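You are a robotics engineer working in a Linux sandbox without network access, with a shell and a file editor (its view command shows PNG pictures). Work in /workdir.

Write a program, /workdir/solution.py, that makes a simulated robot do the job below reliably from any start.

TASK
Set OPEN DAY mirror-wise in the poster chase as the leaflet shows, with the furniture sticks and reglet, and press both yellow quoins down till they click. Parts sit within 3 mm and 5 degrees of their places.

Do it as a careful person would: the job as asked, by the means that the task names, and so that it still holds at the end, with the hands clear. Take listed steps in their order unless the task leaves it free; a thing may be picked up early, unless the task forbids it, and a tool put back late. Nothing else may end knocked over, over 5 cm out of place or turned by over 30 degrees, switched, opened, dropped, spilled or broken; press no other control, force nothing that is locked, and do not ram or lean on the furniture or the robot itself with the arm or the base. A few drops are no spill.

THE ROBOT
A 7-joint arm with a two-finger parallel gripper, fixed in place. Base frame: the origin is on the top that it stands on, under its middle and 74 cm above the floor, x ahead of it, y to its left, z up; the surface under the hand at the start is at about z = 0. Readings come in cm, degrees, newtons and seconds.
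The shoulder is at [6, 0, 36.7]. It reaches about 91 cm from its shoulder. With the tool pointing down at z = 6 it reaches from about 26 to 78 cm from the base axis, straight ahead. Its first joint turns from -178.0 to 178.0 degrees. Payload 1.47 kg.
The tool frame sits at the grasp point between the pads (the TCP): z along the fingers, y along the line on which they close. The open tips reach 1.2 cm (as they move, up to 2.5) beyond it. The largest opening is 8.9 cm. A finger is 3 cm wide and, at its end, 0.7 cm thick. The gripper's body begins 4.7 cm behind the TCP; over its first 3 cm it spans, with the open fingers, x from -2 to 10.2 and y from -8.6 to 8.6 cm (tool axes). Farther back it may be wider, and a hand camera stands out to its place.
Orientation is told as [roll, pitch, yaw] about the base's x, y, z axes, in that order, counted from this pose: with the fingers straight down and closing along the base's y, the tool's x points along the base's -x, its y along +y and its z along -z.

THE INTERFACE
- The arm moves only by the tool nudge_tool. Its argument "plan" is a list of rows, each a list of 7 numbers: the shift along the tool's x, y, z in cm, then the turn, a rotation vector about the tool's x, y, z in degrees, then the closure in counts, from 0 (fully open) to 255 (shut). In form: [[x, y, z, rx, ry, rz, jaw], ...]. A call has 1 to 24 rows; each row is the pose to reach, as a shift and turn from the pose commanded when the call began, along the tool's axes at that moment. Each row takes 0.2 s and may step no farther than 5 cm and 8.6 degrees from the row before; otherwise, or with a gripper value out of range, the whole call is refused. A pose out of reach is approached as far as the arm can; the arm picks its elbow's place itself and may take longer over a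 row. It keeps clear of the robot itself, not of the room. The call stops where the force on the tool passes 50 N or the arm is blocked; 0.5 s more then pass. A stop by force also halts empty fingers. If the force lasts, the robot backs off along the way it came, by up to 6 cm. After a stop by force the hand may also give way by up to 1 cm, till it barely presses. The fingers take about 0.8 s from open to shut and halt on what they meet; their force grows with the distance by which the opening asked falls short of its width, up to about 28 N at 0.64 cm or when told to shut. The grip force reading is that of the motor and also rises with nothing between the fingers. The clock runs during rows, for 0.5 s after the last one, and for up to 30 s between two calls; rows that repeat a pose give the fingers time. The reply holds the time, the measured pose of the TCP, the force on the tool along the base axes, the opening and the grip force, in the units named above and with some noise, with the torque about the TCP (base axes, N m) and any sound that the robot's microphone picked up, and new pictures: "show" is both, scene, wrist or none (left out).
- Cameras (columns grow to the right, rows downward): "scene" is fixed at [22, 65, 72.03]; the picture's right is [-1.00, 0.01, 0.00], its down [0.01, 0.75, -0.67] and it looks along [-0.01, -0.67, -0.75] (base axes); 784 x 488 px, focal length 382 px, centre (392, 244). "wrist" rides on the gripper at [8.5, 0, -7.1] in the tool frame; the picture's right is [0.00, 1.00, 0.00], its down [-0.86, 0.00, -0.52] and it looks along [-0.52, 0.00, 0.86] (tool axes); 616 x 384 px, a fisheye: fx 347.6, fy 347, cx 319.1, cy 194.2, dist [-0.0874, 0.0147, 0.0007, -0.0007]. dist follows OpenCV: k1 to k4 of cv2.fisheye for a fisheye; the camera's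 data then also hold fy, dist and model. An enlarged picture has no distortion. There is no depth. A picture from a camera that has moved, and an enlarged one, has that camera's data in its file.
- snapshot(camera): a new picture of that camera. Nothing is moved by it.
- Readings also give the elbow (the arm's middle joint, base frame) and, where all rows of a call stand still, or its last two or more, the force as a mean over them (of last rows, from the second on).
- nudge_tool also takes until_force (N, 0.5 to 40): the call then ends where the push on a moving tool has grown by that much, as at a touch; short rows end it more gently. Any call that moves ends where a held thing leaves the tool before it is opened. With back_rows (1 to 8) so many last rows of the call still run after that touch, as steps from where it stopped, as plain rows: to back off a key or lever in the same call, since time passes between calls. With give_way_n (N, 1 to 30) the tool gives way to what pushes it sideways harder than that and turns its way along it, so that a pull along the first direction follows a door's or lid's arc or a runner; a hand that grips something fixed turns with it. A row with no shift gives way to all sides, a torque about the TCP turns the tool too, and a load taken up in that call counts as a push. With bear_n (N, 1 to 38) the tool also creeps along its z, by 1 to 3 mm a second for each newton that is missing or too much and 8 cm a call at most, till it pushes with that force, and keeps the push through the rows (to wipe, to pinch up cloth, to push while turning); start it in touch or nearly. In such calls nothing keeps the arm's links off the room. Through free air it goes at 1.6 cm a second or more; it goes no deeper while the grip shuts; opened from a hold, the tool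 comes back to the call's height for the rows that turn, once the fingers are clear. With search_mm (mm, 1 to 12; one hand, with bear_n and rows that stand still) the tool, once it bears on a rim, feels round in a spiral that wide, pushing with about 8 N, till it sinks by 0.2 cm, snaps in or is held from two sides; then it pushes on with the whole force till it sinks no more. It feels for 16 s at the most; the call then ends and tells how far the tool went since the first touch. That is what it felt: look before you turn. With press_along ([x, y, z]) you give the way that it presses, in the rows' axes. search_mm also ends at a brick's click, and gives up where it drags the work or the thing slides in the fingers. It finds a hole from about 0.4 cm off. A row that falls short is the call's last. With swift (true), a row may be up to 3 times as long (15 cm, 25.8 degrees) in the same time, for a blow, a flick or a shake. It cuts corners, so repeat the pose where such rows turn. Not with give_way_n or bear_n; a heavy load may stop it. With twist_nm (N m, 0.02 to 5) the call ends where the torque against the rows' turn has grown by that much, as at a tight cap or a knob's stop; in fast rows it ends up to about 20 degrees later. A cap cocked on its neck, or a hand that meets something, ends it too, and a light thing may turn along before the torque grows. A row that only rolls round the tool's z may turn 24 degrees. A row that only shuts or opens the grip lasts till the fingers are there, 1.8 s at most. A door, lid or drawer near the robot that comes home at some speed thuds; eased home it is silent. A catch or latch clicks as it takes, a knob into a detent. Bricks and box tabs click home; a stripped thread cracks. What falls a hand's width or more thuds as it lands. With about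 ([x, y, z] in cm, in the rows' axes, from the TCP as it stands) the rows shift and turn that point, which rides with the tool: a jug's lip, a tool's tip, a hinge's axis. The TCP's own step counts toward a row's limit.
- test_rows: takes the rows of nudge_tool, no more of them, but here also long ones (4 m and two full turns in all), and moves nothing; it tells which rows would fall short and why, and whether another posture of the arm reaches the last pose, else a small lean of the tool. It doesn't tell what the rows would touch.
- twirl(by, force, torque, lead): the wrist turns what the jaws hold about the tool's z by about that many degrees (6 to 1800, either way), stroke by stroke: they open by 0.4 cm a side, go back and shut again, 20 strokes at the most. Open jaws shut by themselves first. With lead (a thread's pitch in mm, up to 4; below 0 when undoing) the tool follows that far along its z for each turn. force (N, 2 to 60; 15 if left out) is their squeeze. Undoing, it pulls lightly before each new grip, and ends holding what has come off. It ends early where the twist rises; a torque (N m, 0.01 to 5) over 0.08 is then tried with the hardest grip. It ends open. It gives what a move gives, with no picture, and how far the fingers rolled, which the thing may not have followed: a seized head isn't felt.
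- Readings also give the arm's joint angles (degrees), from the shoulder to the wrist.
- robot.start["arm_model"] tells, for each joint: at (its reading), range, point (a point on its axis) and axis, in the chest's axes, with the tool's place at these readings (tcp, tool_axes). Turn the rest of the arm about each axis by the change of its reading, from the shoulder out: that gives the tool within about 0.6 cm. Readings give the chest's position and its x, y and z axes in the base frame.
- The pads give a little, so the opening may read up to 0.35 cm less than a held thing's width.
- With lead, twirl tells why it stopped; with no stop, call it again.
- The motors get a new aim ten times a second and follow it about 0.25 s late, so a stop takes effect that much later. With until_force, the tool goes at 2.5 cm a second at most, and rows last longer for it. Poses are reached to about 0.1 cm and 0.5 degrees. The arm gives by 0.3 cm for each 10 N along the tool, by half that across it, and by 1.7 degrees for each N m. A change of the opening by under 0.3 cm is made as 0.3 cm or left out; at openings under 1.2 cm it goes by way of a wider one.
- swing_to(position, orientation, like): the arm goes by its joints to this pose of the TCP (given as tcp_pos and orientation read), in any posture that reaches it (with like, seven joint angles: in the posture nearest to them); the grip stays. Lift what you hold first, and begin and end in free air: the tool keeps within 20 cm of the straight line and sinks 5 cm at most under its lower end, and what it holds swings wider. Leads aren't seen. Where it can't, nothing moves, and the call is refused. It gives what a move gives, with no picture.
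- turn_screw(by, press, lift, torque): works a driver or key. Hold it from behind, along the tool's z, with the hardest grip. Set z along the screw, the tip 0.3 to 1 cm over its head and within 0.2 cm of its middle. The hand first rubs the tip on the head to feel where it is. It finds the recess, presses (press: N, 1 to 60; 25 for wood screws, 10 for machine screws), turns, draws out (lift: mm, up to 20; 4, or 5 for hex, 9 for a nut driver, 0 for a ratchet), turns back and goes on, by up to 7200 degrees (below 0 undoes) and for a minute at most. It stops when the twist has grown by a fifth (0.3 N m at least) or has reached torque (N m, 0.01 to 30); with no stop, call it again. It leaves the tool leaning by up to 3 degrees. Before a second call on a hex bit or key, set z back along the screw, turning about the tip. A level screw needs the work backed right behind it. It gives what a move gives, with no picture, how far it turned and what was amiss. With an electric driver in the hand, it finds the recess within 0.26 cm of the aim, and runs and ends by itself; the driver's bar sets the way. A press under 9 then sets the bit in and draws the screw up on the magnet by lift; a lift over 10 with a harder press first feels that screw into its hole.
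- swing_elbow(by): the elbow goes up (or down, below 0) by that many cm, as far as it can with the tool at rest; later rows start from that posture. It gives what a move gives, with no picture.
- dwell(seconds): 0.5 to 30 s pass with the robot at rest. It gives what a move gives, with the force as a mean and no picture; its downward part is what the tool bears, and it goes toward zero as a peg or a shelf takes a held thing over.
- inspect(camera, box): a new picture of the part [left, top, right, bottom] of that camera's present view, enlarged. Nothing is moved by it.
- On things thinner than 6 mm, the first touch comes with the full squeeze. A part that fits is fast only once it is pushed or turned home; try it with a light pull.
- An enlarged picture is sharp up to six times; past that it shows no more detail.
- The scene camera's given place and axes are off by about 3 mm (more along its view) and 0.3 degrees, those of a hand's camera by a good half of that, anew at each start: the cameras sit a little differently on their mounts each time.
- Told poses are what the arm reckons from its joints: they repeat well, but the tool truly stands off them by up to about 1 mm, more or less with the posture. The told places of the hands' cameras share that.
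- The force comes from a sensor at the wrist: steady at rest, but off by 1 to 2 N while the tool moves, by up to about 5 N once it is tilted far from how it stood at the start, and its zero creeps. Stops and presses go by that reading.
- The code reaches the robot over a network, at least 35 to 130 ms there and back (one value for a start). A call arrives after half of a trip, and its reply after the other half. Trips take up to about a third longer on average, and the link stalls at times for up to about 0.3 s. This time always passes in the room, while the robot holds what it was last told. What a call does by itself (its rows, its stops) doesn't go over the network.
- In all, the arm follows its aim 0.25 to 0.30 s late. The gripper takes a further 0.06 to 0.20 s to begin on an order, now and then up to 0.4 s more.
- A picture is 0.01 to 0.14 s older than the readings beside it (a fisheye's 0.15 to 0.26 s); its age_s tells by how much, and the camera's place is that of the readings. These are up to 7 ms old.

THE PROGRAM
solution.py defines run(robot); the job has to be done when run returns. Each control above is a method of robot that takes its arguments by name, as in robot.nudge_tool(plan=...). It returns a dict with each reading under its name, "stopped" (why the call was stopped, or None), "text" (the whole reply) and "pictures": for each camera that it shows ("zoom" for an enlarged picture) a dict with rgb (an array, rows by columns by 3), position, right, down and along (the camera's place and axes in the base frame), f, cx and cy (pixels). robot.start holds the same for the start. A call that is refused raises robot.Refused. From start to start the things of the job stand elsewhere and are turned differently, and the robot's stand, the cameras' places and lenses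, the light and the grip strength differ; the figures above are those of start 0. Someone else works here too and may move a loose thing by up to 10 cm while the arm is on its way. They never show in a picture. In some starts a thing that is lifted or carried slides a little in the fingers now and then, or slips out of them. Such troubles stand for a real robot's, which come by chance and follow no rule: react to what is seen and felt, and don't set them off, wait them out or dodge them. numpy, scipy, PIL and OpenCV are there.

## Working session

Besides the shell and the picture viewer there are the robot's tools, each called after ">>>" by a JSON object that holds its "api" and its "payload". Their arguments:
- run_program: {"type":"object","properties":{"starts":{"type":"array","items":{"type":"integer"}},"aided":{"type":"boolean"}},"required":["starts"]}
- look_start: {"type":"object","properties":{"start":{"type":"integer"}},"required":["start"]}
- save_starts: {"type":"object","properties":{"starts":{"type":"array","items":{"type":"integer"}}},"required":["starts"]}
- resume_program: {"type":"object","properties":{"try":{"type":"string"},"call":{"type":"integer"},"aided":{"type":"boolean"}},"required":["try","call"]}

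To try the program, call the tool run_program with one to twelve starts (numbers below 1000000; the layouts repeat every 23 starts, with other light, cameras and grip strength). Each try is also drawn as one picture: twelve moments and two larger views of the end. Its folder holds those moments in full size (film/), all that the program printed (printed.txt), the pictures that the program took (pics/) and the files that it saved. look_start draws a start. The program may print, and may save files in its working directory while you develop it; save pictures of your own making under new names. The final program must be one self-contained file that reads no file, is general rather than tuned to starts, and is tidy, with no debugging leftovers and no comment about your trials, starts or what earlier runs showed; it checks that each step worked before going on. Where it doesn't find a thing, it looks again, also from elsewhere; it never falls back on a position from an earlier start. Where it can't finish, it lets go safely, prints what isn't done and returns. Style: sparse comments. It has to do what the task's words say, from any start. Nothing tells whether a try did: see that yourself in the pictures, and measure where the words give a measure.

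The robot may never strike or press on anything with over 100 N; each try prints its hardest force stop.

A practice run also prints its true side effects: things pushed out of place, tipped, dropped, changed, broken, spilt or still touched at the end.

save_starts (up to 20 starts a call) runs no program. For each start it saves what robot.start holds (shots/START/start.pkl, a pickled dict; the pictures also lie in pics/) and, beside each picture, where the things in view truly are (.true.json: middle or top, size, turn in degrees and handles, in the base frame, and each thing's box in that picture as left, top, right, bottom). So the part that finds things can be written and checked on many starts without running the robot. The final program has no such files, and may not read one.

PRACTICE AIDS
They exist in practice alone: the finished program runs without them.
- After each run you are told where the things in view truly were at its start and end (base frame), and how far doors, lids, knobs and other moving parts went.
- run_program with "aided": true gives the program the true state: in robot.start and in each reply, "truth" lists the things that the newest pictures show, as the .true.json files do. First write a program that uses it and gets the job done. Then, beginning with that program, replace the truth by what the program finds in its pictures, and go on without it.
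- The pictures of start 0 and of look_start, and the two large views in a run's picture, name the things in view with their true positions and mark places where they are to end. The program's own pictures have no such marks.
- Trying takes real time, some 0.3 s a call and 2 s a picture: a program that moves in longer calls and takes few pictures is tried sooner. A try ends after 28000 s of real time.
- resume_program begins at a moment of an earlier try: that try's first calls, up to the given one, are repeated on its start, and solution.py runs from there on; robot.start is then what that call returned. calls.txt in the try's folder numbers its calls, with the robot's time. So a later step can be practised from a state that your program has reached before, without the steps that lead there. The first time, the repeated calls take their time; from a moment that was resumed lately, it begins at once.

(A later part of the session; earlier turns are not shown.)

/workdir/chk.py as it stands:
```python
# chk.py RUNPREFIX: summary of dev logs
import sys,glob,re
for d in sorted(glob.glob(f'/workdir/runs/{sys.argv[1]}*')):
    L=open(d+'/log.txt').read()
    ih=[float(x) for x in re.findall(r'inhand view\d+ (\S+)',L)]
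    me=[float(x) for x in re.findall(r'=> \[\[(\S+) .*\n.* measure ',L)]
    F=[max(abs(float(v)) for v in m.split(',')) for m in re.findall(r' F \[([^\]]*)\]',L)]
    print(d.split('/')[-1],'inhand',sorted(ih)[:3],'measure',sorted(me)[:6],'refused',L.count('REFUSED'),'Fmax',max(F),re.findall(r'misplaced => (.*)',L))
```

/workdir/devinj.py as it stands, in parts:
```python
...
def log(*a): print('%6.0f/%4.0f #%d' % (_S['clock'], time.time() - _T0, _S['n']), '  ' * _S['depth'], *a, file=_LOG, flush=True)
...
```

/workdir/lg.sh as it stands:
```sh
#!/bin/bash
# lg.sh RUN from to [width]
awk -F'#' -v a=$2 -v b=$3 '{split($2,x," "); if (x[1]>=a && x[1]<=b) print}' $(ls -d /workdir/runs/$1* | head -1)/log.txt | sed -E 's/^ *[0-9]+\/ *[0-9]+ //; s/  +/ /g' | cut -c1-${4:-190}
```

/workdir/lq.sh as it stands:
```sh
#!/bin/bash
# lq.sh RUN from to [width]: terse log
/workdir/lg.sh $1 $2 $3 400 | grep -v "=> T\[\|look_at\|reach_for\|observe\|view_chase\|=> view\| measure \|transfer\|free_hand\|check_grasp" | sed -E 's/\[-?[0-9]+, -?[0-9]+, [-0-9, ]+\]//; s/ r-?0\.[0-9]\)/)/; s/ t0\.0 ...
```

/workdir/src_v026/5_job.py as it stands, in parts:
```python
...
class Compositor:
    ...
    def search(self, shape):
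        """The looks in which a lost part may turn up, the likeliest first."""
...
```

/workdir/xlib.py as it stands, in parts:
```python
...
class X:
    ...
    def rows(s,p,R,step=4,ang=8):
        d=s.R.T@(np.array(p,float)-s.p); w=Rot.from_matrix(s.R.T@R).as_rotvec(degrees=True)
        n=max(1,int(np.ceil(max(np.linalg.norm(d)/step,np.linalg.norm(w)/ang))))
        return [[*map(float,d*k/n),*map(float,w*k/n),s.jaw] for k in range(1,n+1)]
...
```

>>> {"api": "run_program", "payload": {"starts": [34,35,37,41,45,46,47,50]}}

```text
start 34: the program ran to its end; ended at 755 s after 525 calls; force stops 0; side effects: none; picture: runs/027_start34/film.png
truly, at the start (base frame, cm): poster chase middle [41.0, 24.0, 1.0], turned 180.0 degrees; letter o block middle [62.6, 29.1, 1.2], turned 25.0 degrees; letter p block middle [75.2, 22.0, 1.2], turned 46.0 degrees; letter e block middle [72.1, 3.9, 1.2], turned -146.0 degrees; letter n block middle [42.6, 3.1, 1.2], turned 87.0 degrees; letter d block middle [55.1, 39.9, 1.2], turned -110.0 degrees; letter a block middle [19.2, 30.3, 1.2], turned 30.0 degrees; letter y block middle [43.1, 41.7, 1.2], turned 157.0 degrees; short furniture stick middle [27.3, 30.2, 0.8], turned 90.0 degrees; short furniture stick middle [21.5, 14.9, 0.8], turned 169.0 degrees; thin reglet middle [13.0, 24.7, 0.8], turned 180.0 degrees; long furniture stick middle [29.3, 6.6, 0.8], turned -177.0 degrees; long quoin middle [20.1, 39.5, 0.6], turned -140.0 degrees; short quoin middle [7.8, 33.8, 0.6], turned -130.0 degrees; leaflet middle [48.2, -13.3, 13.3], turned 179.0 degrees; letter b block middle [58.0, 15.9, 1.2], turned -176.0 degrees
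truly, at the end (base frame, cm): poster chase middle [41.0, 24.0, 1.0], turned 180.0 degrees; letter o block middle [37.6, 20.3, 1.6], turned 0.0 degrees; letter p block middle [41.1, 20.3, 1.6], turned 180.0 degrees; letter e block middle [44.2, 20.3, 1.6], turned 180.0 degrees; letter n block middle [47.4, 20.3, 1.6], turned 0.0 degrees; letter d block middle [37.9, 26.2, 1.6], turned -180.0 degrees; letter a block middle [42.4, 26.2, 1.6], turned -180.0 degrees; letter y block middle [47.0, 26.2, 1.6], turned -180.0 degrees; short furniture stick middle [42.5, 16.9, 1.2], turned 0.0 degrees; short furniture stick middle [42.5, 29.6, 1.2], turned -180.0 degrees; thin reglet middle [42.5, 23.2, 1.2], turned -180.0 degrees; long furniture stick middle [34.9, 24.0, 1.2], turned -90.0 degrees; long quoin middle [42.5, 31.2, 1.5], turned 0.0 degrees; short quoin middle [33.4, 24.0, 1.5], turned 0.0 degrees; letter b block middle [58.0, 15.9, 1.2], turned -176.0 degrees; leaflet middle [48.2, -13.3, 13.3], turned 179.0 degrees
truly, parts that move: proof press carriage slides from 0 (shut) to 600 (open) mm: 0 at the start, 0 to 0 on the way, 0 at the end; proof press roller turns from 0 (shut) to 360 (open) degrees: 0 at the start, 0 to 0 on the way, 0 at the end
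the P is not where it was; looking again
the short quoin met something on its way down; looking again
OPEN DAY is set and locked
done 13/13, clock 755, real 745, calls 525

start 35: the program ran to its end; ended at 841 s after 575 calls; force stops 0; side effects: none; picture: runs/027_start35/film.png
truly, at the start (base frame, cm): poster chase middle [45.1, 20.1, 1.0], turned 176.0 degrees; letter o block middle [87.0, 2.4, 1.2], turned 127.0 degrees; letter p block middle [77.7, 20.1, 1.2], turned 55.0 degrees; letter e block middle [61.7, 27.9, 1.2], turned 98.0 degrees; letter n block middle [43.2, 36.3, 1.2], turned -154.0 degrees; letter d block middle [69.3, 23.7, 1.2], turned 110.0 degrees; letter a block middle [57.1, 2.7, 1.2], turned -171.0 degrees; letter y block middle [77.7, -0.8, 1.2], turned -163.0 degrees; short furniture stick middle [21.2, 15.9, 0.8], turned -175.0 degrees; short furniture stick middle [32.2, 35.2, 0.8], turned 172.0 degrees; thin reglet middle [41.6, 0.8, 0.8], turned 172.0 degrees; long furniture stick middle [20.4, 11.3, 0.8], turned 178.0 degrees; long quoin middle [26.3, 23.1, 0.6], turned -31.0 degrees; short quoin middle [10.8, 27.9, 0.6], turned -27.0 degrees; letter b block middle [63.0, 10.9, 1.2], turned -176.0 degrees; leaflet middle [52.1, -17.5, 13.3], turned -178.0 degrees
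truly, at the end (base frame, cm): poster chase middle [45.1, 20.1, 1.0], turned 176.0 degrees; letter o block middle [41.5, 16.7, 1.6], turned 176.0 degrees; letter p block middle [45.0, 16.4, 1.6], turned 176.0 degrees; letter e block middle [48.1, 16.2, 1.6], turned 176.0 degrees; letter n block middle [51.3, 16.0, 1.6], turned 176.0 degrees; letter d block middle [42.2, 22.6, 1.6], turned 176.0 degrees; letter a block middle [46.7, 22.3, 1.6], turned 176.0 degrees; letter y block middle [51.3, 21.9, 1.6], turned 176.0 degrees; short furniture stick middle [47.0, 25.6, 1.2], turned 176.0 degrees; short furniture stick middle [46.2, 13.0, 1.2], turned 176.0 degrees; thin reglet middle [46.6, 19.3, 1.2], turned 176.0 degrees; long furniture stick middle [39.1, 20.5, 1.2], turned -94.0 degrees; long quoin middle [47.1, 27.2, 1.5], turned -4.0 degrees; short quoin middle [37.6, 20.6, 1.5], turned 176.0 degrees; letter b block middle [63.0, 10.9, 1.2], turned -176.0 degrees; leaflet middle [52.1, -17.5, 13.3], turned -178.0 degrees
truly, parts that move: proof press carriage slides from 0 (shut) to 600 (open) mm: 0 at the start, 0 to 0 on the way, 0 at the end; proof press roller turns from 0 (shut) to 360 (open) degrees: 0 at the start, 0 to 0 on the way, 0 at the end
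the short stick is not where it was; looking again
OPEN DAY is set and locked
done 13/13, clock 841, real 797, calls 575

start 37: the program ran to its end; ended at 830 s after 563 calls; force stops 0; side effects: none; picture: runs/027_start37/film.png
truly, at the start (base frame, cm): poster chase middle [47.4, 19.5, 1.0], turned -176.0 degrees; letter o block middle [84.2, 5.4, 1.2], turned -118.0 degrees; letter p block middle [77.5, 35.6, 1.2], turned -95.0 degrees; letter e block middle [40.8, 34.7, 1.2], turned -35.0 degrees; letter n block middle [68.8, 3.0, 1.2], turned -155.0 degrees; letter d block middle [73.5, 12.2, 1.2], turned -165.0 degrees; letter a block middle [70.0, 24.6, 1.2], turned 21.0 degrees; letter y block middle [70.1, 34.8, 1.2], turned -6.0 degrees; short furniture stick middle [51.1, 1.8, 0.8], turned 168.0 degrees; short furniture stick middle [15.9, 27.3, 0.8], turned -115.0 degrees; thin reglet middle [28.3, 32.9, 0.8], turned 110.0 degrees; long furniture stick middle [29.1, 17.2, 0.8], turned -110.0 degrees; long quoin middle [54.4, 38.8, 0.6], turned 4.0 degrees; short quoin middle [20.9, 14.5, 0.6], turned -62.0 degrees; leaflet middle [48.0, -15.4, 13.3], turned 179.0 degrees; letter b block middle [63.0, 10.9, 1.2], turned -176.0 degrees
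truly, at the end (base frame, cm): poster chase middle [47.4, 19.5, 1.0], turned -176.0 degrees; letter o block middle [44.3, 15.6, 1.6], turned 4.0 degrees; letter p block middle [47.8, 15.8, 1.6], turned -176.0 degrees; letter e block middle [50.8, 16.0, 1.6], turned -176.0 degrees; letter n block middle [54.0, 16.2, 1.6], turned -176.0 degrees; letter d block middle [44.1, 21.5, 1.6], turned -176.0 degrees; letter a block middle [48.6, 21.8, 1.6], turned -176.0 degrees; letter y block middle [53.2, 22.1, 1.6], turned -176.0 degrees; short furniture stick middle [49.3, 12.6, 1.2], turned -176.0 degrees; short furniture stick middle [48.5, 25.2, 1.2], turned -176.0 degrees; thin reglet middle [48.9, 18.9, 1.2], turned 4.0 degrees; long furniture stick middle [41.3, 19.1, 1.2], turned -86.0 degrees; long quoin middle [48.4, 26.8, 1.5], turned 4.0 degrees; short quoin middle [39.8, 19.0, 1.5], turned -176.0 degrees; letter b block middle [63.0, 10.9, 1.2], turned -176.0 degrees; leaflet middle [48.0, -15.4, 13.3], turned 179.0 degrees
truly, parts that move: proof press carriage slides from 0 (shut) to 600 (open) mm: 0 at the start, 0 to 0 on the way, 0 at the end; proof press roller turns from 0 (shut) to 360 (open) degrees: 0 at the start, 0 to 0 on the way, 0 at the end
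the held thing left the tool; the commanded pose is now the measured one; looking again
stopped in row 5: the held thing left the tool; the commanded pose is now the measured one; looking again
OPEN DAY is set and locked
done 13/13, clock 830, real 828, calls 563

start 41: the program ran to its end; ended at 856 s after 594 calls; force stops 0; side effects: none; picture: runs/027_start41/film.png
truly, at the start (base frame, cm): poster chase middle [46.9, 11.2, 1.0], turned 9.0 degrees; letter o block middle [64.3, -6.5, 1.2], turned 39.0 degrees; letter p block middle [69.4, 7.4, 1.2], turned 171.0 degrees; letter e block middle [88.1, -3.2, 1.2], turned 3.0 degrees; letter n block middle [47.0, -7.5, 1.2], turned -105.0 degrees; letter d block middle [72.1, 22.5, 1.2], turned -60.0 degrees; letter a block middle [63.3, 16.2, 1.2], turned -179.0 degrees; letter y block middle [75.8, 3.6, 1.2], turned 91.0 degrees; short furniture stick middle [25.3, 14.5, 0.8], turned 16.0 degrees; short furniture stick middle [20.7, 2.1, 0.8], turned 173.0 degrees; thin reglet middle [14.3, 23.3, 0.8], turned -4.0 degrees; long furniture stick middle [24.7, -3.3, 0.8], turned -170.0 degrees; long quoin middle [30.4, 25.4, 0.6], turned 150.0 degrees; short quoin middle [22.0, -9.0, 0.6], turned 69.0 degrees; leaflet middle [41.7, -24.6, 13.3], turned -177.0 degrees; relief ink tin middle [1.0, -32.0, 2.8], turned 165.0 degrees
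truly, at the end (base frame, cm): poster chase middle [46.9, 11.2, 1.0], turned 9.0 degrees; letter o block middle [49.6, 15.4, 1.6], turned 9.0 degrees; letter p block middle [46.2, 14.8, 1.6], turned 9.0 degrees; letter e block middle [43.2, 14.3, 1.6], turned 9.0 degrees; letter n block middle [40.0, 13.8, 1.6], turned -171.0 degrees; letter d block middle [50.3, 9.4, 1.6], turned 9.0 degrees; letter a block middle [45.9, 8.8, 1.6], turned 9.0 degrees; letter y block middle [41.3, 8.0, 1.6], turned 9.0 degrees; short furniture stick middle [46.3, 5.4, 1.2], turned 9.0 degrees; short furniture stick middle [44.3, 17.9, 1.2], turned -171.0 degrees; thin reglet middle [45.3, 11.7, 1.2], turned 9.0 degrees; long furniture stick middle [52.9, 12.2, 1.2], turned -81.0 degrees; long quoin middle [46.6, 3.8, 1.5], turned 9.0 degrees; short quoin middle [54.4, 12.4, 1.5], turned -171.0 degrees; letter b block middle [63.0, 0.9, 1.2], turned -176.0 degrees; leaflet middle [41.7, -24.6, 13.3], turned -177.0 degrees
truly, parts that move: proof press carriage slides from 0 (shut) to 600 (open) mm: 0 at the start, 0 to 0 on the way, 0 at the end; proof press roller turns from 0 (shut) to 360 (open) degrees: 0 at the start, 0 to 0 on the way, 0 at the end
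the short stick is not where it was; looking again
OPEN DAY is set and locked
done 13/13, clock 856, real 829, calls 594

start 45: the program ran to its end; ended at 917 s after 637 calls; force stops 0; side effects: none; picture: runs/027_start45/film.png
truly, at the start (base frame, cm): poster chase middle [44.5, 19.1, 1.0], turned 179.0 degrees; letter o block middle [87.1, 6.7, 1.2], turned 102.0 degrees; letter p block middle [79.8, 20.3, 1.2], turned 46.0 degrees; letter e block middle [73.4, 13.9, 1.2], turned -7.0 degrees; letter n block middle [52.3, 34.5, 1.2], turned -16.0 degrees; letter d block middle [62.5, 22.0, 1.2], turned 154.0 degrees; letter a block middle [70.7, 30.7, 1.2], turned -69.0 degrees; letter y block middle [54.1, 4.0, 1.2], turned 142.0 degrees; short furniture stick middle [8.2, 32.7, 0.8], turned 152.0 degrees; short furniture stick middle [20.0, 24.8, 0.8], turned 178.0 degrees; thin reglet middle [33.8, 3.6, 0.8], turned -26.0 degrees; long furniture stick middle [23.0, 9.7, 0.8], turned -180.0 degrees; long quoin middle [22.5, 29.2, 0.6], turned 176.0 degrees; short quoin middle [24.6, 18.7, 0.6], turned -108.0 degrees; letter b block middle [63.0, 10.9, 1.2], turned -176.0 degrees
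truly, at the end (base frame, cm): poster chase middle [44.5, 19.1, 1.0], turned 179.0 degrees; letter o block middle [41.1, 15.5, 1.6], turned -1.0 degrees; letter p block middle [44.6, 15.4, 1.6], turned 179.0 degrees; letter e block middle [47.6, 15.4, 1.6], turned 179.0 degrees; letter n block middle [50.9, 15.3, 1.6], turned -1.0 degrees; letter d block middle [41.5, 21.4, 1.6], turned 179.0 degrees; letter a block middle [46.0, 21.3, 1.6], turned 179.0 degrees; letter y block middle [50.6, 21.2, 1.6], turned 179.0 degrees; short furniture stick middle [46.2, 24.7, 1.2], turned -2.0 degrees; short furniture stick middle [45.9, 12.1, 1.2], turned 179.0 degrees; thin reglet middle [46.0, 18.4, 1.2], turned -1.0 degrees; long furniture stick middle [38.5, 19.2, 1.2], turned -91.0 degrees; long quoin middle [46.2, 26.3, 1.5], turned 179.0 degrees; short quoin middle [37.0, 19.3, 1.5], turned -1.0 degrees; letter b block middle [63.0, 10.9, 1.2], turned -176.0 degrees; leaflet middle [57.1, -12.1, 13.3], turned 179.0 degrees
truly, parts that move: proof press carriage slides from 0 (shut) to 600 (open) mm: 0 at the start, 0 to 0 on the way, 0 at the end; proof press roller turns from 0 (shut) to 360 (open) degrees: 0 at the start, 0 to 0 on the way, 0 at the end
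stopped in row 5: the held thing left the tool; the commanded pose is now the measured one; looking again
the held thing left the tool; the commanded pose is now the measured one; looking again
stopped in row 9: the held thing left the tool; the commanded pose is now the measured one; looking again
the held thing left the tool; the commanded pose is now the measured one; looking again
OPEN DAY is set and locked
done 13/13, clock 917, real 901, calls 637

start 46: the program ran to its end; ended at 911 s after 600 calls; force stops 0; side effects: none; picture: runs/027_start46/film.png
truly, at the start (base frame, cm): poster chase middle [47.1, 19.1, 1.0], turned 178.0 degrees; letter o block middle [82.3, 18.5, 1.2], turned -35.0 degrees; letter p block middle [71.9, 3.2, 1.2], turned -64.0 degrees; letter e block middle [81.2, 3.4, 1.2], turned 87.0 degrees; letter n block middle [48.3, 34.2, 1.2], turned -28.0 degrees; letter d block middle [62.8, 19.4, 1.2], turned 62.0 degrees; letter a block middle [68.0, 26.9, 1.2], turned 171.0 degrees; letter y block middle [73.8, 11.0, 1.2], turned 88.0 degrees; short furniture stick middle [23.8, 28.4, 0.8], turned -7.0 degrees; short furniture stick middle [24.2, 20.2, 0.8], turned 174.0 degrees; thin reglet middle [20.4, 9.3, 0.8], turned -170.0 degrees; long furniture stick middle [34.7, 1.2, 0.8], turned 17.0 degrees; long quoin middle [26.2, 33.8, 0.6], turned -10.0 degrees; short quoin middle [9.1, 22.8, 0.6], turned 172.0 degrees; letter b block middle [63.0, 10.9, 1.2], turned -176.0 degrees; leaflet middle [50.0, -15.3, 13.3], turned -174.0 degrees
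truly, at the end (base frame, cm): poster chase middle [47.1, 19.1, 1.0], turned 178.0 degrees; letter o block middle [43.7, 15.5, 1.6], turned -2.0 degrees; letter p block middle [47.2, 15.4, 1.6], turned 178.0 degrees; letter e block middle [50.2, 15.3, 1.6], turned 178.0 degrees; letter n block middle [53.5, 15.2, 1.6], turned -2.0 degrees; letter d block middle [44.1, 21.4, 1.6], turned 178.0 degrees; letter a block middle [48.6, 21.3, 1.6], turned 178.0 degrees; letter y block middle [53.2, 21.1, 1.6], turned 178.0 degrees; short furniture stick middle [48.8, 24.6, 1.2], turned -2.0 degrees; short furniture stick middle [48.4, 12.0, 1.2], turned 178.0 degrees; thin reglet middle [48.6, 18.3, 1.2], turned 178.0 degrees; long furniture stick middle [41.1, 19.3, 1.2], turned 88.0 degrees; long quoin middle [48.9, 26.2, 1.5], turned -2.0 degrees; short quoin middle [39.6, 19.3, 1.5], turned 178.0 degrees; letter b block middle [63.0, 10.9, 1.2], turned -176.0 degrees; leaflet middle [50.0, -15.3, 13.3], turned -174.0 degrees
truly, parts that move: proof press carriage slides from 0 (shut) to 600 (open) mm: 0 at the start, 0 to 0 on the way, 0 at the end; proof press roller turns from 0 (shut) to 360 (open) degrees: 0 at the start, 0 to 0 on the way, 0 at the end
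the reglet is not where it was; looking again
the held thing left the tool; the commanded pose is now the measured one; looking again
OPEN DAY is set and locked
done 13/13, clock 911, real 872, calls 600

start 47: the program ran to its end; ended at 887 s after 581 calls; force stops 0; side effects: none; picture: runs/027_start47/film.png
truly, at the start (base frame, cm): poster chase middle [46.1, 19.2, 1.0], turned -176.0 degrees; letter o block middle [77.1, 10.7, 1.2], turned 133.0 degrees; letter p block middle [72.0, 19.4, 1.2], turned 83.0 degrees; letter e block middle [76.3, -1.9, 1.2], turned -54.0 degrees; letter n block middle [41.4, 0.3, 1.2], turned 118.0 degrees; letter d block middle [57.0, 1.5, 1.2], turned -143.0 degrees; letter a block middle [70.5, 29.3, 1.2], turned 87.0 degrees; letter y block middle [86.5, 7.8, 1.2], turned -1.0 degrees; short furniture stick middle [46.8, 36.7, 0.8], turned 22.0 degrees; short furniture stick middle [29.8, 30.5, 0.8], turned -103.0 degrees; thin reglet middle [22.4, 3.7, 0.8], turned 157.0 degrees; long furniture stick middle [21.4, 19.1, 0.8], turned -173.0 degrees; long quoin middle [20.4, 27.9, 0.6], turned -98.0 degrees; short quoin middle [13.3, 33.0, 0.6], turned 82.0 degrees; leaflet middle [46.3, -15.6, 13.3], turned -177.0 degrees; letter b block middle [63.0, 10.9, 1.2], turned -176.0 degrees
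truly, at the end (base frame, cm): poster chase middle [46.1, 19.2, 1.0], turned -176.0 degrees; letter o block middle [43.0, 15.3, 1.6], turned -176.0 degrees; letter p block middle [46.5, 15.5, 1.6], turned -176.0 degrees; letter e block middle [49.5, 15.7, 1.6], turned -176.0 degrees; letter n block middle [52.8, 16.0, 1.6], turned -176.0 degrees; letter d block middle [42.9, 21.2, 1.6], turned -176.0 degrees; letter a block middle [47.3, 21.5, 1.6], turned -176.0 degrees; letter y block middle [51.9, 21.8, 1.6], turned -176.0 degrees; short furniture stick middle [48.1, 12.3, 1.2], turned 4.0 degrees; short furniture stick middle [47.2, 24.9, 1.2], turned -176.0 degrees; thin reglet middle [47.7, 18.6, 1.2], turned -176.0 degrees; long furniture stick middle [40.1, 18.8, 1.2], turned -86.0 degrees; long quoin middle [47.1, 26.5, 1.5], turned 4.0 degrees; short quoin middle [38.5, 18.7, 1.5], turned 4.0 degrees; letter b block middle [63.0, 10.9, 1.2], turned -176.0 degrees; leaflet middle [46.3, -15.6, 13.3], turned -177.0 degrees
truly, parts that move: proof press carriage slides from 0 (shut) to 600 (open) mm: 0 at the start, 0 to 0 on the way, 0 at the end; proof press roller turns from 0 (shut) to 360 (open) degrees: 0 at the start, 0 to 0 on the way, 0 at the end
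the held thing left the tool; the commanded pose is now the measured one; looking again
OPEN DAY is set and locked
done 13/13, clock 886, real 837, calls 581

start 50: the program ran to its end; ended at 1015 s after 695 calls; force stops 0; side effects: none; picture: runs/027_start50/film.png
truly, at the start (base frame, cm): poster chase middle [45.1, 13.0, 1.0], turned 178.0 degrees; letter o block middle [64.2, 23.4, 1.2], turned 157.0 degrees; letter p block middle [69.3, 13.5, 1.2], turned -4.0 degrees; letter e block middle [77.2, 13.8, 1.2], turned -150.0 degrees; letter n block middle [69.2, -4.5, 1.2], turned 16.0 degrees; letter d block middle [82.8, 4.7, 1.2], turned -45.0 degrees; letter a block middle [41.0, 30.5, 1.2], turned -57.0 degrees; letter y block middle [79.6, -11.4, 1.2], turned -170.0 degrees; short furniture stick middle [20.8, 23.6, 0.8], turned 150.0 degrees; short furniture stick middle [25.9, 12.1, 0.8], turned 170.0 degrees; thin reglet middle [24.1, -6.3, 0.8], turned 179.0 degrees; long furniture stick middle [21.5, 3.0, 0.8], turned -155.0 degrees; long quoin middle [6.2, 29.5, 0.6], turned 54.0 degrees; short quoin middle [30.9, 27.7, 0.6], turned -4.0 degrees; letter b block middle [63.0, 5.9, 1.2], turned -176.0 degrees; leaflet middle [38.6, -23.5, 13.3], turned -180.0 degrees
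truly, at the end (base frame, cm): poster chase middle [45.1, 13.0, 1.0], turned 178.0 degrees; letter o block middle [41.6, 9.4, 1.6], turned 178.0 degrees; letter p block middle [45.1, 9.3, 1.6], turned 178.0 degrees; letter e block middle [48.2, 9.2, 1.6], turned 178.0 degrees; letter n block middle [51.4, 9.0, 1.6], turned -2.0 degrees; letter d block middle [42.1, 15.3, 1.6], turned 178.0 degrees; letter a block middle [46.6, 15.2, 1.6], turned 178.0 degrees; letter y block middle [51.2, 15.0, 1.6], turned 178.0 degrees; short furniture stick middle [46.9, 18.5, 1.2], turned 178.0 degrees; short furniture stick middle [46.4, 5.9, 1.2], turned 178.0 degrees; thin reglet middle [46.6, 12.2, 1.2], turned 178.0 degrees; long furniture stick middle [39.1, 13.2, 1.2], turned 88.0 degrees; long quoin middle [46.9, 20.1, 1.5], turned -2.0 degrees; short quoin middle [37.5, 13.3, 1.5], turned 178.0 degrees; letter b block middle [63.0, 5.9, 1.2], turned -176.0 degrees; leaflet middle [38.6, -23.5, 13.3], turned -180.0 degrees
truly, parts that move: proof press carriage slides from 0 (shut) to 600 (open) mm: 0 at the start, 0 to 0 on the way, 0 at the end; proof press roller turns from 0 (shut) to 360 (open) degrees: 0 at the start, 0 to 0 on the way, 0 at the end
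the held thing left the tool; the commanded pose is now the measured one; looking again
the held thing left the tool; the commanded pose is now the measured one; looking again
the held thing left the tool; the commanded pose is now the measured one; looking again
OPEN DAY is set and locked
done 13/13, clock 1015, real 975, calls 695
```

View /workdir/runs/027_start41/film.png

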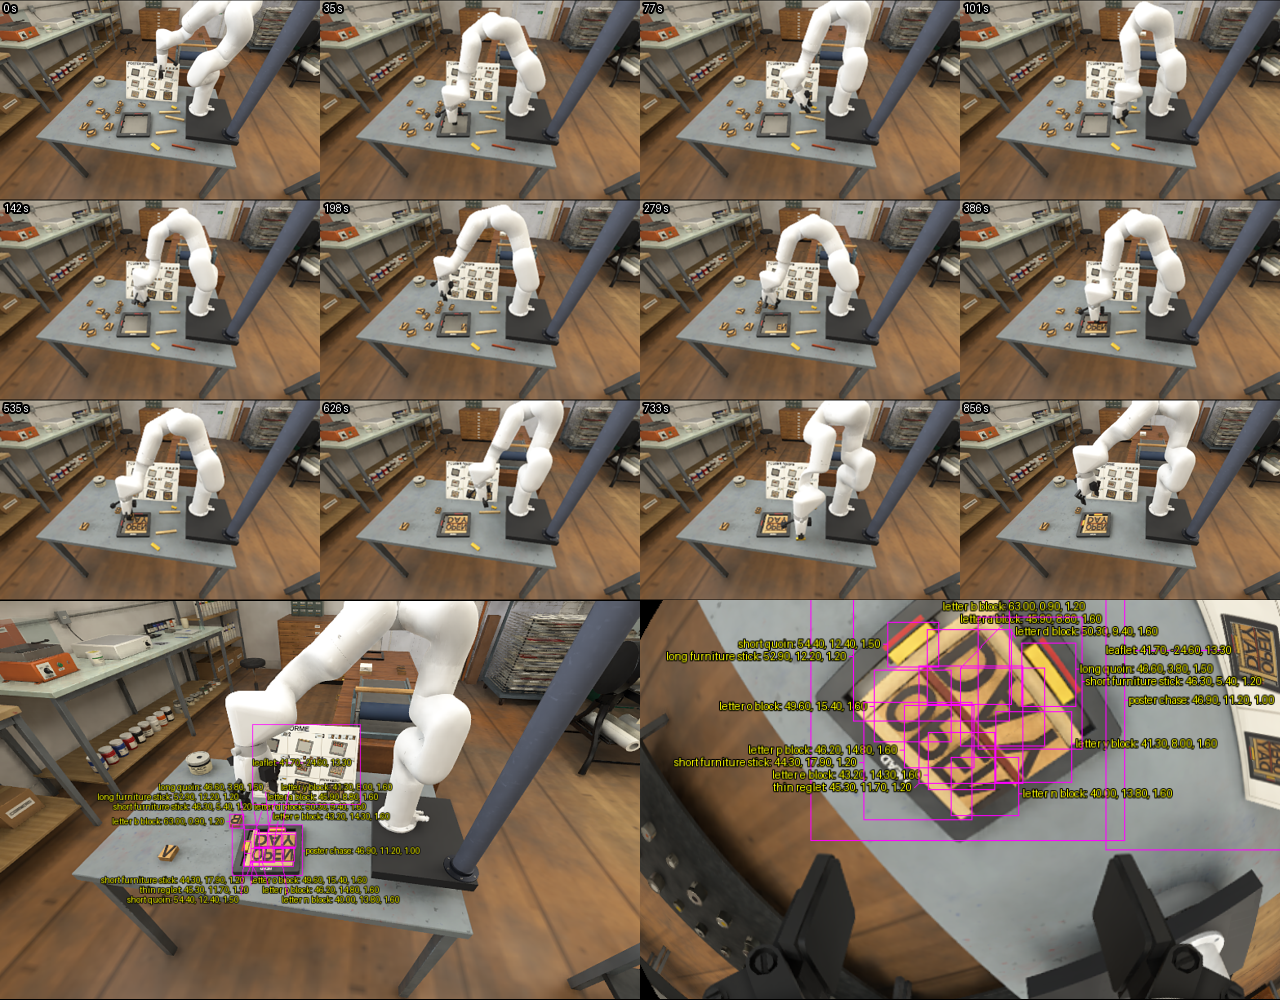

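```bash
cd /workdir && python3 chk.py 027; grep -n "TROUBLE" runs/027_start34/log.txt | cut -c1-140; N=$(grep "met something" runs/027_start34/log.txt | sed -E 's/.*#([0-9]+).*/\1/'); ./lq.sh 027_start34 $((N-12)) $((N+32)) 170
```

```text
027_start34 inhand [0.75, 0.79, 0.84] measure [0.5, 0.57, 0.65, 0.71, 0.71, 0.73] refused 2 Fmax 3.3 ['[]', '[]', '[]']
027_start35 inhand [0.75, 0.75, 0.86] measure [0.41, 0.42, 0.43, 0.65, 0.67, 0.7] refused 2 Fmax 3.8 ['[]', '[]', '[]', '[]']
027_start37 inhand [0.77, 0.82, 0.91] measure [0.52, 0.64, 0.67, 0.68, 0.7, 0.72] refused 2 Fmax 3.5 ['[]', '[]', '[]']
027_start41 inhand [0.82, 0.85, 0.89] measure [0.21, 0.21, 0.54, 0.55, 0.56, 0.57] refused 1 Fmax 5.3 ['[]', '[]', '[]']
027_start45 inhand [0.52, 0.84, 0.85] measure [0.4, 0.61, 0.64, 0.68, 0.71, 0.71] refused 3 Fmax 3.1 ['[]', '[]', '[]', '[]', '[]']
027_start46 inhand [0.77, 0.78, 0.87] measure [0.39, 0.4, 0.65, 0.68, 0.68, 0.69] refused 2 Fmax 4.5 ['[]', '[]', '[]', '[]']
027_start47 inhand [0.74, 0.85, 0.85] measure [0.1, 0.6, 0.61, 0.62, 0.65, 0.67] refused 2 Fmax 3.6 ['[]', '[]', '[]']
027_start50 inhand [0.75, 0.78, 0.86] measure [0.37, 0.38, 0.4, 0.4, 0.65, 0.66] refused 0 Fmax 3.5 ['[]', '[]', '[]', '[]', '[]']
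255:   215/ 238 #141            !! TROUBLE the P is not where it was
910:   697/ 693 #485        !! TROUBLE the short quoin met something on its way down
#473 recognise view105 [16. 36. 1.05] => [[0.96 short quoin P(15.96,36.01,1.05 y104.8)] [0.48 short quoin P(15.71,35.44,0.65 y104.6 t90.0)] [0.45 short quoin P(16.45,35.6
#473 recognise view105 [16. 36. 1.05] => [[0.90 short quoin H(16.00,35.84,1.05 h104.7)] [0.76 short quoin P(15.90,36.24,2.10 y26.7 t90.0)] [0.71 short quoin P(15.72,36.92
#474 . nudge 3 H(16.00,35.97,7.09 h104.6) w 5.62  
#474 sight short quoinP(15.96,36.01,1.05 y-75.2)
#475 recognise view106 [15.96 36.01 1.05] => [[0.94 short quoin P(15.96,36.03,1.05 y104.9)] [0.48 short quoin P(15.71,35.51,0.65 y104.7 t90.0)] [0.46 short quoin P(16.48,
#475 recognise view106 [15.96 36.01 1.05] => [[0.88 short quoin H(16.01,35.86,1.05 h104.9)] [0.77 short quoin P(15.80,36.66,2.10 y139.3 t90.0)] [0.68 short quoin P(15.69,
#476 . nudge 2 H(15.93,36.03,7.08 h105.1) w 3.1  
#477 . nudge 8 6.0 H(15.97,36.02,4.02 h105.1) w 3.1  
#478 . nudge 1 H(15.98,36.02,4.02 h105.1) w 1.3  
#479 . nudge 5 H(15.97,36.08,8.58 h105.1) w 1.3  
#479 insert short quoin
#480 . swing 0 H(33.64,23.99,8.57 h90.2) w 1.3  
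#481 fit [-0.05 0.04 0. 0. 0. -0.04] 0.60
#482 inhand view108 0.75 [ 0.02 -0.1 0.06 0. -0.01 -0.01] 0.76 [ 0.03 -0.1 0.04 0. -0.8 -0. ]
#483 . nudge 2 H(33.70,23.97,7.39 h90.2) w 1.22  
#484 . nudge 12 5.0 H(33.69,24.00,5.90 h90.2) w 1.22  stopped in row 9: F 
#485 . nudge 2 H(33.74,24.00,8.49 h90.2) w 1.22  
#485 !! TROUBLE the short quoin met something on its way down
#485 recover 
#486 . dwell 0 H(33.73,24.00,8.46 h90.2) w 1.22  
#486 put_down P(48.00,6.00,1.05 y-171.8) 1.32 4.50
#487 . swing 0 H(48.09,5.91,8.46 h8.0) w 1.22  
#488 . nudge 11 5.0 H(48.02,5.92,4.70 h8.3) w 1.22  
#489 . nudge 5 4.0 H(48.06,5.92,4.04 h8.3) w 1.22  
#489 release 2.42
#490 . nudge 1 H(48.05,5.92,4.03 h8.3) w 2.45  
#491 . nudge 4 H(47.99,5.89,7.99 h8.3) w 2.48  
#491 find_chase 
#492 . swing 0 H(41.17,23.90,14.99 h34.3) w 2.45  
#493 . nudge 1 H(41.13,23.92,15.08 h34.3) w 8.89  
#494 fit [ 0.09 -0. -0. -0. 0. 0.06] 0.74
#494 look_round [33.74 24. 8.45]
#495 . swing 0 H(33.76,24.04,27.29 h40.9 l10.0) w 8.89  
#496 advance 
#496 pick short quoinP(48.00,6.00,1.05 y-171.8) short quoin
#497 . swing 0 H(49.43,6.21,13.03 h8.3) w 8.89  
#498 . nudge 1 H(49.50,6.20,13.06 h8.3) w 5.47  
#498 sight short quoinP(48.00,6.00,1.05 y-171.8)
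#499 recognise view111 [48. 6. 1.05] => [[0.96 short quoin P(48.05,5.86,1.05 y8.3)] [0.46 short quoin P(47.62,5.40,0.65 y-171.5 t90.0)] [0.44 short quoin P(47.61,6.18,0.6
#499 recognise view111 [48. 6. 1.05] => [[0.92 short quoin H(47.87,5.83,1.05 h8.3)] [0.76 short quoin P(48.30,5.90,2.10 y79.1 t90.0)] [0.71 short quoin P(48.82,6.00,2.10 
#500 . nudge 3 H(48.00,5.87,7.02 h8.3) w 5.47  
#500 sight short quoinP(48.05,5.86,1.05 y-171.7)
#501 recognise view112 [48.05 5.86 1.05] => [[0.92 short quoin P(48.09,5.92,1.05 y8.4)] [0.47 short quoin P(47.53,5.45,0.65 y-171.3 t90.0)] [0.47 short quoin P(47.58,6.23
#501 recognise view112 [48.05 5.86 1.05] => [[0.88 short quoin H(47.91,5.90,1.05 h8.1)] [0.73 short quoin P(48.73,6.01,2.10 y-155.4 t90.0)] [0.65 short quoin P(49.02,6.05
#502 . nudge 2 H(48.11,5.96,7.01 h8.3) w 3.1  
#503 . nudge 8 6.0 H(48.12,5.95,4.08 h8.3) w 3.1  
#504 . nudge 1 H(48.09,5.95,4.05 h8.3) w 1.3  
#505 . nudge 4 H(48.07,5.89,8.54 h8.3) w 1.3  
#505 insert short quoin
#506 . swing 0 H(33.40,23.96,8.54 h90.1) w 1.3  
#507 fit [ 0.01 -0.08 -0. -0. -0. -0.15] 0.74
#508 inhand view114 0.79 [-0.02 0.01 0.07 0. -0.02 -0. ] 0.81 [-0.05 0.01 0.1 0. -0.1 -0. ]
#509 . nudge 2 H(33.49,24.00,7.38 h90.0) w 1.22  
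#510 . nudge 12 5.0 H(33.51,24.03,4.60 h90.0) w 1.22  
#510 release 1.75
#511 . nudge 1 H(33.50,24.03,4.60 h90.0) w 1.76  
#512 . nudge 4 H(33.43,24.05,8.61 h90.0) w 1.76  
#512 advance 
#512 press short quoinP(33.48,24.07,1.45 y-90.0) short quoin
#512 inspect short quoinP(33.48,24.07,1.45 y-90.0) short quoin
#513 . swing 0 H(33.51,19.41,11.46 h89.9) w 1.76  
#514 . nudge 1 H(33.50,19.45,11.45 h90.0) w 8.89  
#515 recognise view115 [33.48 24.07 1.45] => [[0.97 short quoin P(33.49,23.99,1.45 y90.1)]]
#515 inspect => [0.08 0. 0. 0. 0. 0.06]
#516 . nudge 1 H(33.50,19.45,11.44 h90.0) w 0.0  
#517 . swing 0 H(33.48,24.05,7.55 h90.0) w 0.0  
```

```bash
cd /workdir && cat > t_ih.py <<'EOF'
import glob,re,collections,numpy as np
np.set_printoptions(suppress=True,precision=3,linewidth=170)
S=collections.defaultdict(list); C=collections.defaultdict(list)
for d in sorted(glob.glob('runs/02[3-7]*')):
    cur=None; rows=[]; last=None
    for l in open(d+'/log.txt'):
        m=re.search(r' insert (.*)',l)
        if m: cur=m.group(1).strip()
        m=re.search(r' fit \[([^\]]*)\] (\S+)',l)
        if m: last=np.array(m.group(1).split()+[m.group(2)],float)
        m=re.search(r'inhand view\d+ (\S+) \[([^\]]*)\]',l)
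        if m:
            v=np.array(m.group(2).split(),float); rows.append((cur,v,last))
    for c,v,f in rows:
        k=c if 'letter' not in c else 'letter'
        S[k].append(v); C[k].append(f)
    print(d[5:], 'letters y %.3f'%np.mean([v[1] for c,v,f in rows if 'letter' in c] or [0]), 'sticks', [float(v[1]) for c,v,f in rows if 'stick' in c or 'reglet' in c], 'quoins',[float(v[1]) for c,v,f in rows if 'quoin' in c])
for k,v in S.items(): print(k,len(v),np.median(v,0)[:3],np.std(v,0)[:3],'chase',np.std(C[k],0)[[0,1,5]],np.abs(C[k]).max(0)[[0,1,5]],np.min(C[k],0)[6])
EOF
python3 t_ih.py
```

```text
023_start32 letters y -0.001 sticks [0.05, 0.04, -0.05] quoins [0.03, -0.01]
023_start33 letters y -0.026 sticks [0.04, -0.03, -0.03, -0.05] quoins [0.03, -0.04]
023_start38 letters y -0.050 sticks [-0.07, -0.1, -0.07, -0.08, -0.06] quoins [-0.04, -0.06]
023_start39 letters y 0.025 sticks [-0.07] quoins []
023_start40 letters y -0.017 sticks [0.0, -0.03, -0.08, 0.01] quoins [0.06, -0.04]
023_start42 letters y -0.070 sticks [-0.07, -0.11, -0.07, -0.08] quoins [-0.1, -0.05]
023_start43 letters y -0.020 sticks [-0.02, -0.02, -0.02, -0.04] quoins [-0.02, -0.01]
023_start49 letters y -0.006 sticks [-0.03, -0.02, -0.03, 0.02] quoins [-0.02, -0.02]
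024_start0 letters y -0.011 sticks [-0.04, -0.03, -0.05, -0.03] quoins []
024_start11 letters y 0.007 sticks [-0.01, 0.03, -0.04, -0.0] quoins [-0.03, 0.02]
024_start12 letters y -0.011 sticks [-0.04, 0.06, -0.03, 0.02] quoins [-0.01, -0.03]
024_start14 letters y 0.019 sticks [0.07, 0.01, 0.01, 0.02] quoins [-0.02, -0.02]
024_start22 letters y -0.008 sticks [-0.01, -0.02, -0.02, -0.03] quoins [-0.05, -0.04]
024_start8 letters y -0.030 sticks [-0.07] quoins []
025_start11 letters y -0.006 sticks [-0.0, 0.01, 0.01, 0.04] quoins [-0.04, 0.05]
025_start13 letters y 0.000 sticks [0.01] quoins []
025_start18 letters y -0.009 sticks [-0.04, -0.04] quoins []
025_start5 letters y -0.029 sticks [-0.07, -0.02, -0.03, -0.0] quoins [-0.01]
025_start7 letters y -0.008 sticks [-0.01, 0.01, -0.01, 0.01] quoins [0.02]
025_start8 letters y -0.024 sticks [-0.02, -0.03, -0.03, -0.02] quoins [0.02, -0.01]
026_start13 letters y -0.040 sticks [-0.07, -0.03, -0.05, 0.01] quoins [-0.0, 0.03]
026_start18 letters y -0.027 sticks [-0.02, 0.12, 0.04, 0.0] quoins [-0.02, -0.02]
026_start5 letters y 0.011 sticks [0.02, -0.02, -0.01, -0.01] quoins [-0.01, 0.03]
026_start7 letters y -0.009 sticks [0.0, -0.02, -0.02, -0.0] quoins [-0.04, 0.01]
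027_start34 letters y -0.019 sticks [-0.04, 0.02, -0.04, -0.02] quoins [-0.04, -0.1, 0.01]
027_start35 letters y 0.004 sticks [0.01, 0.01, -0.02, 0.03] quoins [-0.07, 0.0]
027_start37 letters y -0.043 sticks [-0.05, -0.03, -0.03, -0.06] quoins [-0.03, -0.04]
027_start41 letters y -0.007 sticks [-0.03, -0.01, -0.04, -0.01] quoins [-0.02, 0.02]
027_start45 letters y 0.007 sticks [-0.01, -0.07, 0.02] quoins [-0.01, -0.01]
027_start46 letters y 0.004 sticks [0.01, -0.04, -0.02, 0.02] quoins [0.01, -0.04]
027_start47 letters y -0.009 sticks [-0.0, 0.01, 0.01, 0.0] quoins [-0.08, -0.01]
027_start50 letters y 0.033 sticks [0.12, 0.03, 0.05, 0.04] quoins [0.05, 0.02]
letter 209 [ 0.01 -0.01 -0.01] [0.063 0.04  0.084] chase [0.083 0.08  0.07 ] [0.39 0.3  0.21] 0.36
reglet 29 [ 0.02 -0.02 -0.01] [0.078 0.043 0.045] chase [0.058 0.059 0.068] [0.19 0.16 0.19] 0.51
foot stick 29 [ 0.05 -0.03 -0.02] [0.053 0.033 0.05 ] chase [0.09  0.065 0.066] [0.26 0.2  0.15] 0.49
side stick 28 [-0.005  0.     0.   ] [0.056 0.031 0.053] chase [0.092 0.06  0.061] [0.29 0.15 0.17] 0.5
long quoin 27 [-0.01 -0.02  0.07] [0.054 0.037 0.047] chase [0.076 0.068 0.072] [0.2  0.14 0.21] 0.4
short quoin 26 [-0.04 -0.01  0.06] [0.05  0.032 0.05 ] chase [0.046 0.063 0.072] [0.11 0.13 0.16] 0.54
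head stick 30 [ 0.01  -0.02  -0.005] [0.053 0.043 0.079] chase [0.039 0.069 0.046] [0.09 0.21 0.12] 0.54
```

```bash
cd /workdir && ls runs/023_start39 | grep -v pkl; grep -n "TROUBLE" runs/023_start39/log.txt | cut -c1-140 | head; grep "pick \|slide " runs/023_start39/log.txt | cut -c1-120 | head -12
```

```text
calls.txt
film
film.png
log.txt
pics
printed.txt
solution.py
245:   208/ 260 #135          !! TROUBLE there is no room to take the P
254:   224/ 273 #141        !! TROUBLE the fingertips did not find the P
269:   229/ 278 #145          !! TROUBLE there is no room to take the P
271:   229/ 280 #145        !! TROUBLE there is no way to get at the P
284:   235/ 285 #148          !! TROUBLE there is no room to take the P
286:   235/ 287 #148        !! TROUBLE there is no way to get at the P
299:   239/ 291 #151          !! TROUBLE there is no room to take the P
301:   239/ 292 #151        !! TROUBLE there is no way to get at the P
314:   244/ 297 #154          !! TROUBLE there is no room to take the P
316:   244/ 299 #154        !! TROUBLE there is no way to get at the P
    85/ 139 #46      pick short stickP(43.51,7.78,0.80 y43.7 t0.0) head stick
    99/ 152 #55      pick => T[H(43.51,7.80,2.91 h43.7 l0.0 r0.0) o3.4 -> None c0.1]
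   128/ 180 #75      pick NP(36.99,-29.13,1.15 y59.0 t0.0) letter N
   142/ 193 #84      pick => T[H(37.07,-29.05,3.28 h-121.8 l0.0 r-0.0) o6.9 -> None c0.5]
   168/ 218 #104      pick EP(67.55,-34.57,1.15 y75.0 t0.0) letter E
   181/ 231 #114      pick => T[H(67.57,-34.13,3.28 h-105.2 l-0.0 r-0.0) o6.9 -> None c0.4]
   208/ 260 #135      pick PP(77.50,-42.43,1.15 y107.0 t0.0) letter P
   208/ 260 #135      slide PP(77.50,-42.43,1.15 y107.0 t0.0)
   229/ 278 #145      pick PP(81.67,-50.74,1.15 y113.3 t0.0) letter P
   229/ 278 #145      slide PP(81.67,-50.74,1.15 y113.3 t0.0)
   235/ 285 #148      pick PP(81.67,-50.74,1.15 y113.3 t0.0) letter P
   235/ 285 #148      slide PP(81.67,-50.74,1.15 y113.3 t0.0)
```

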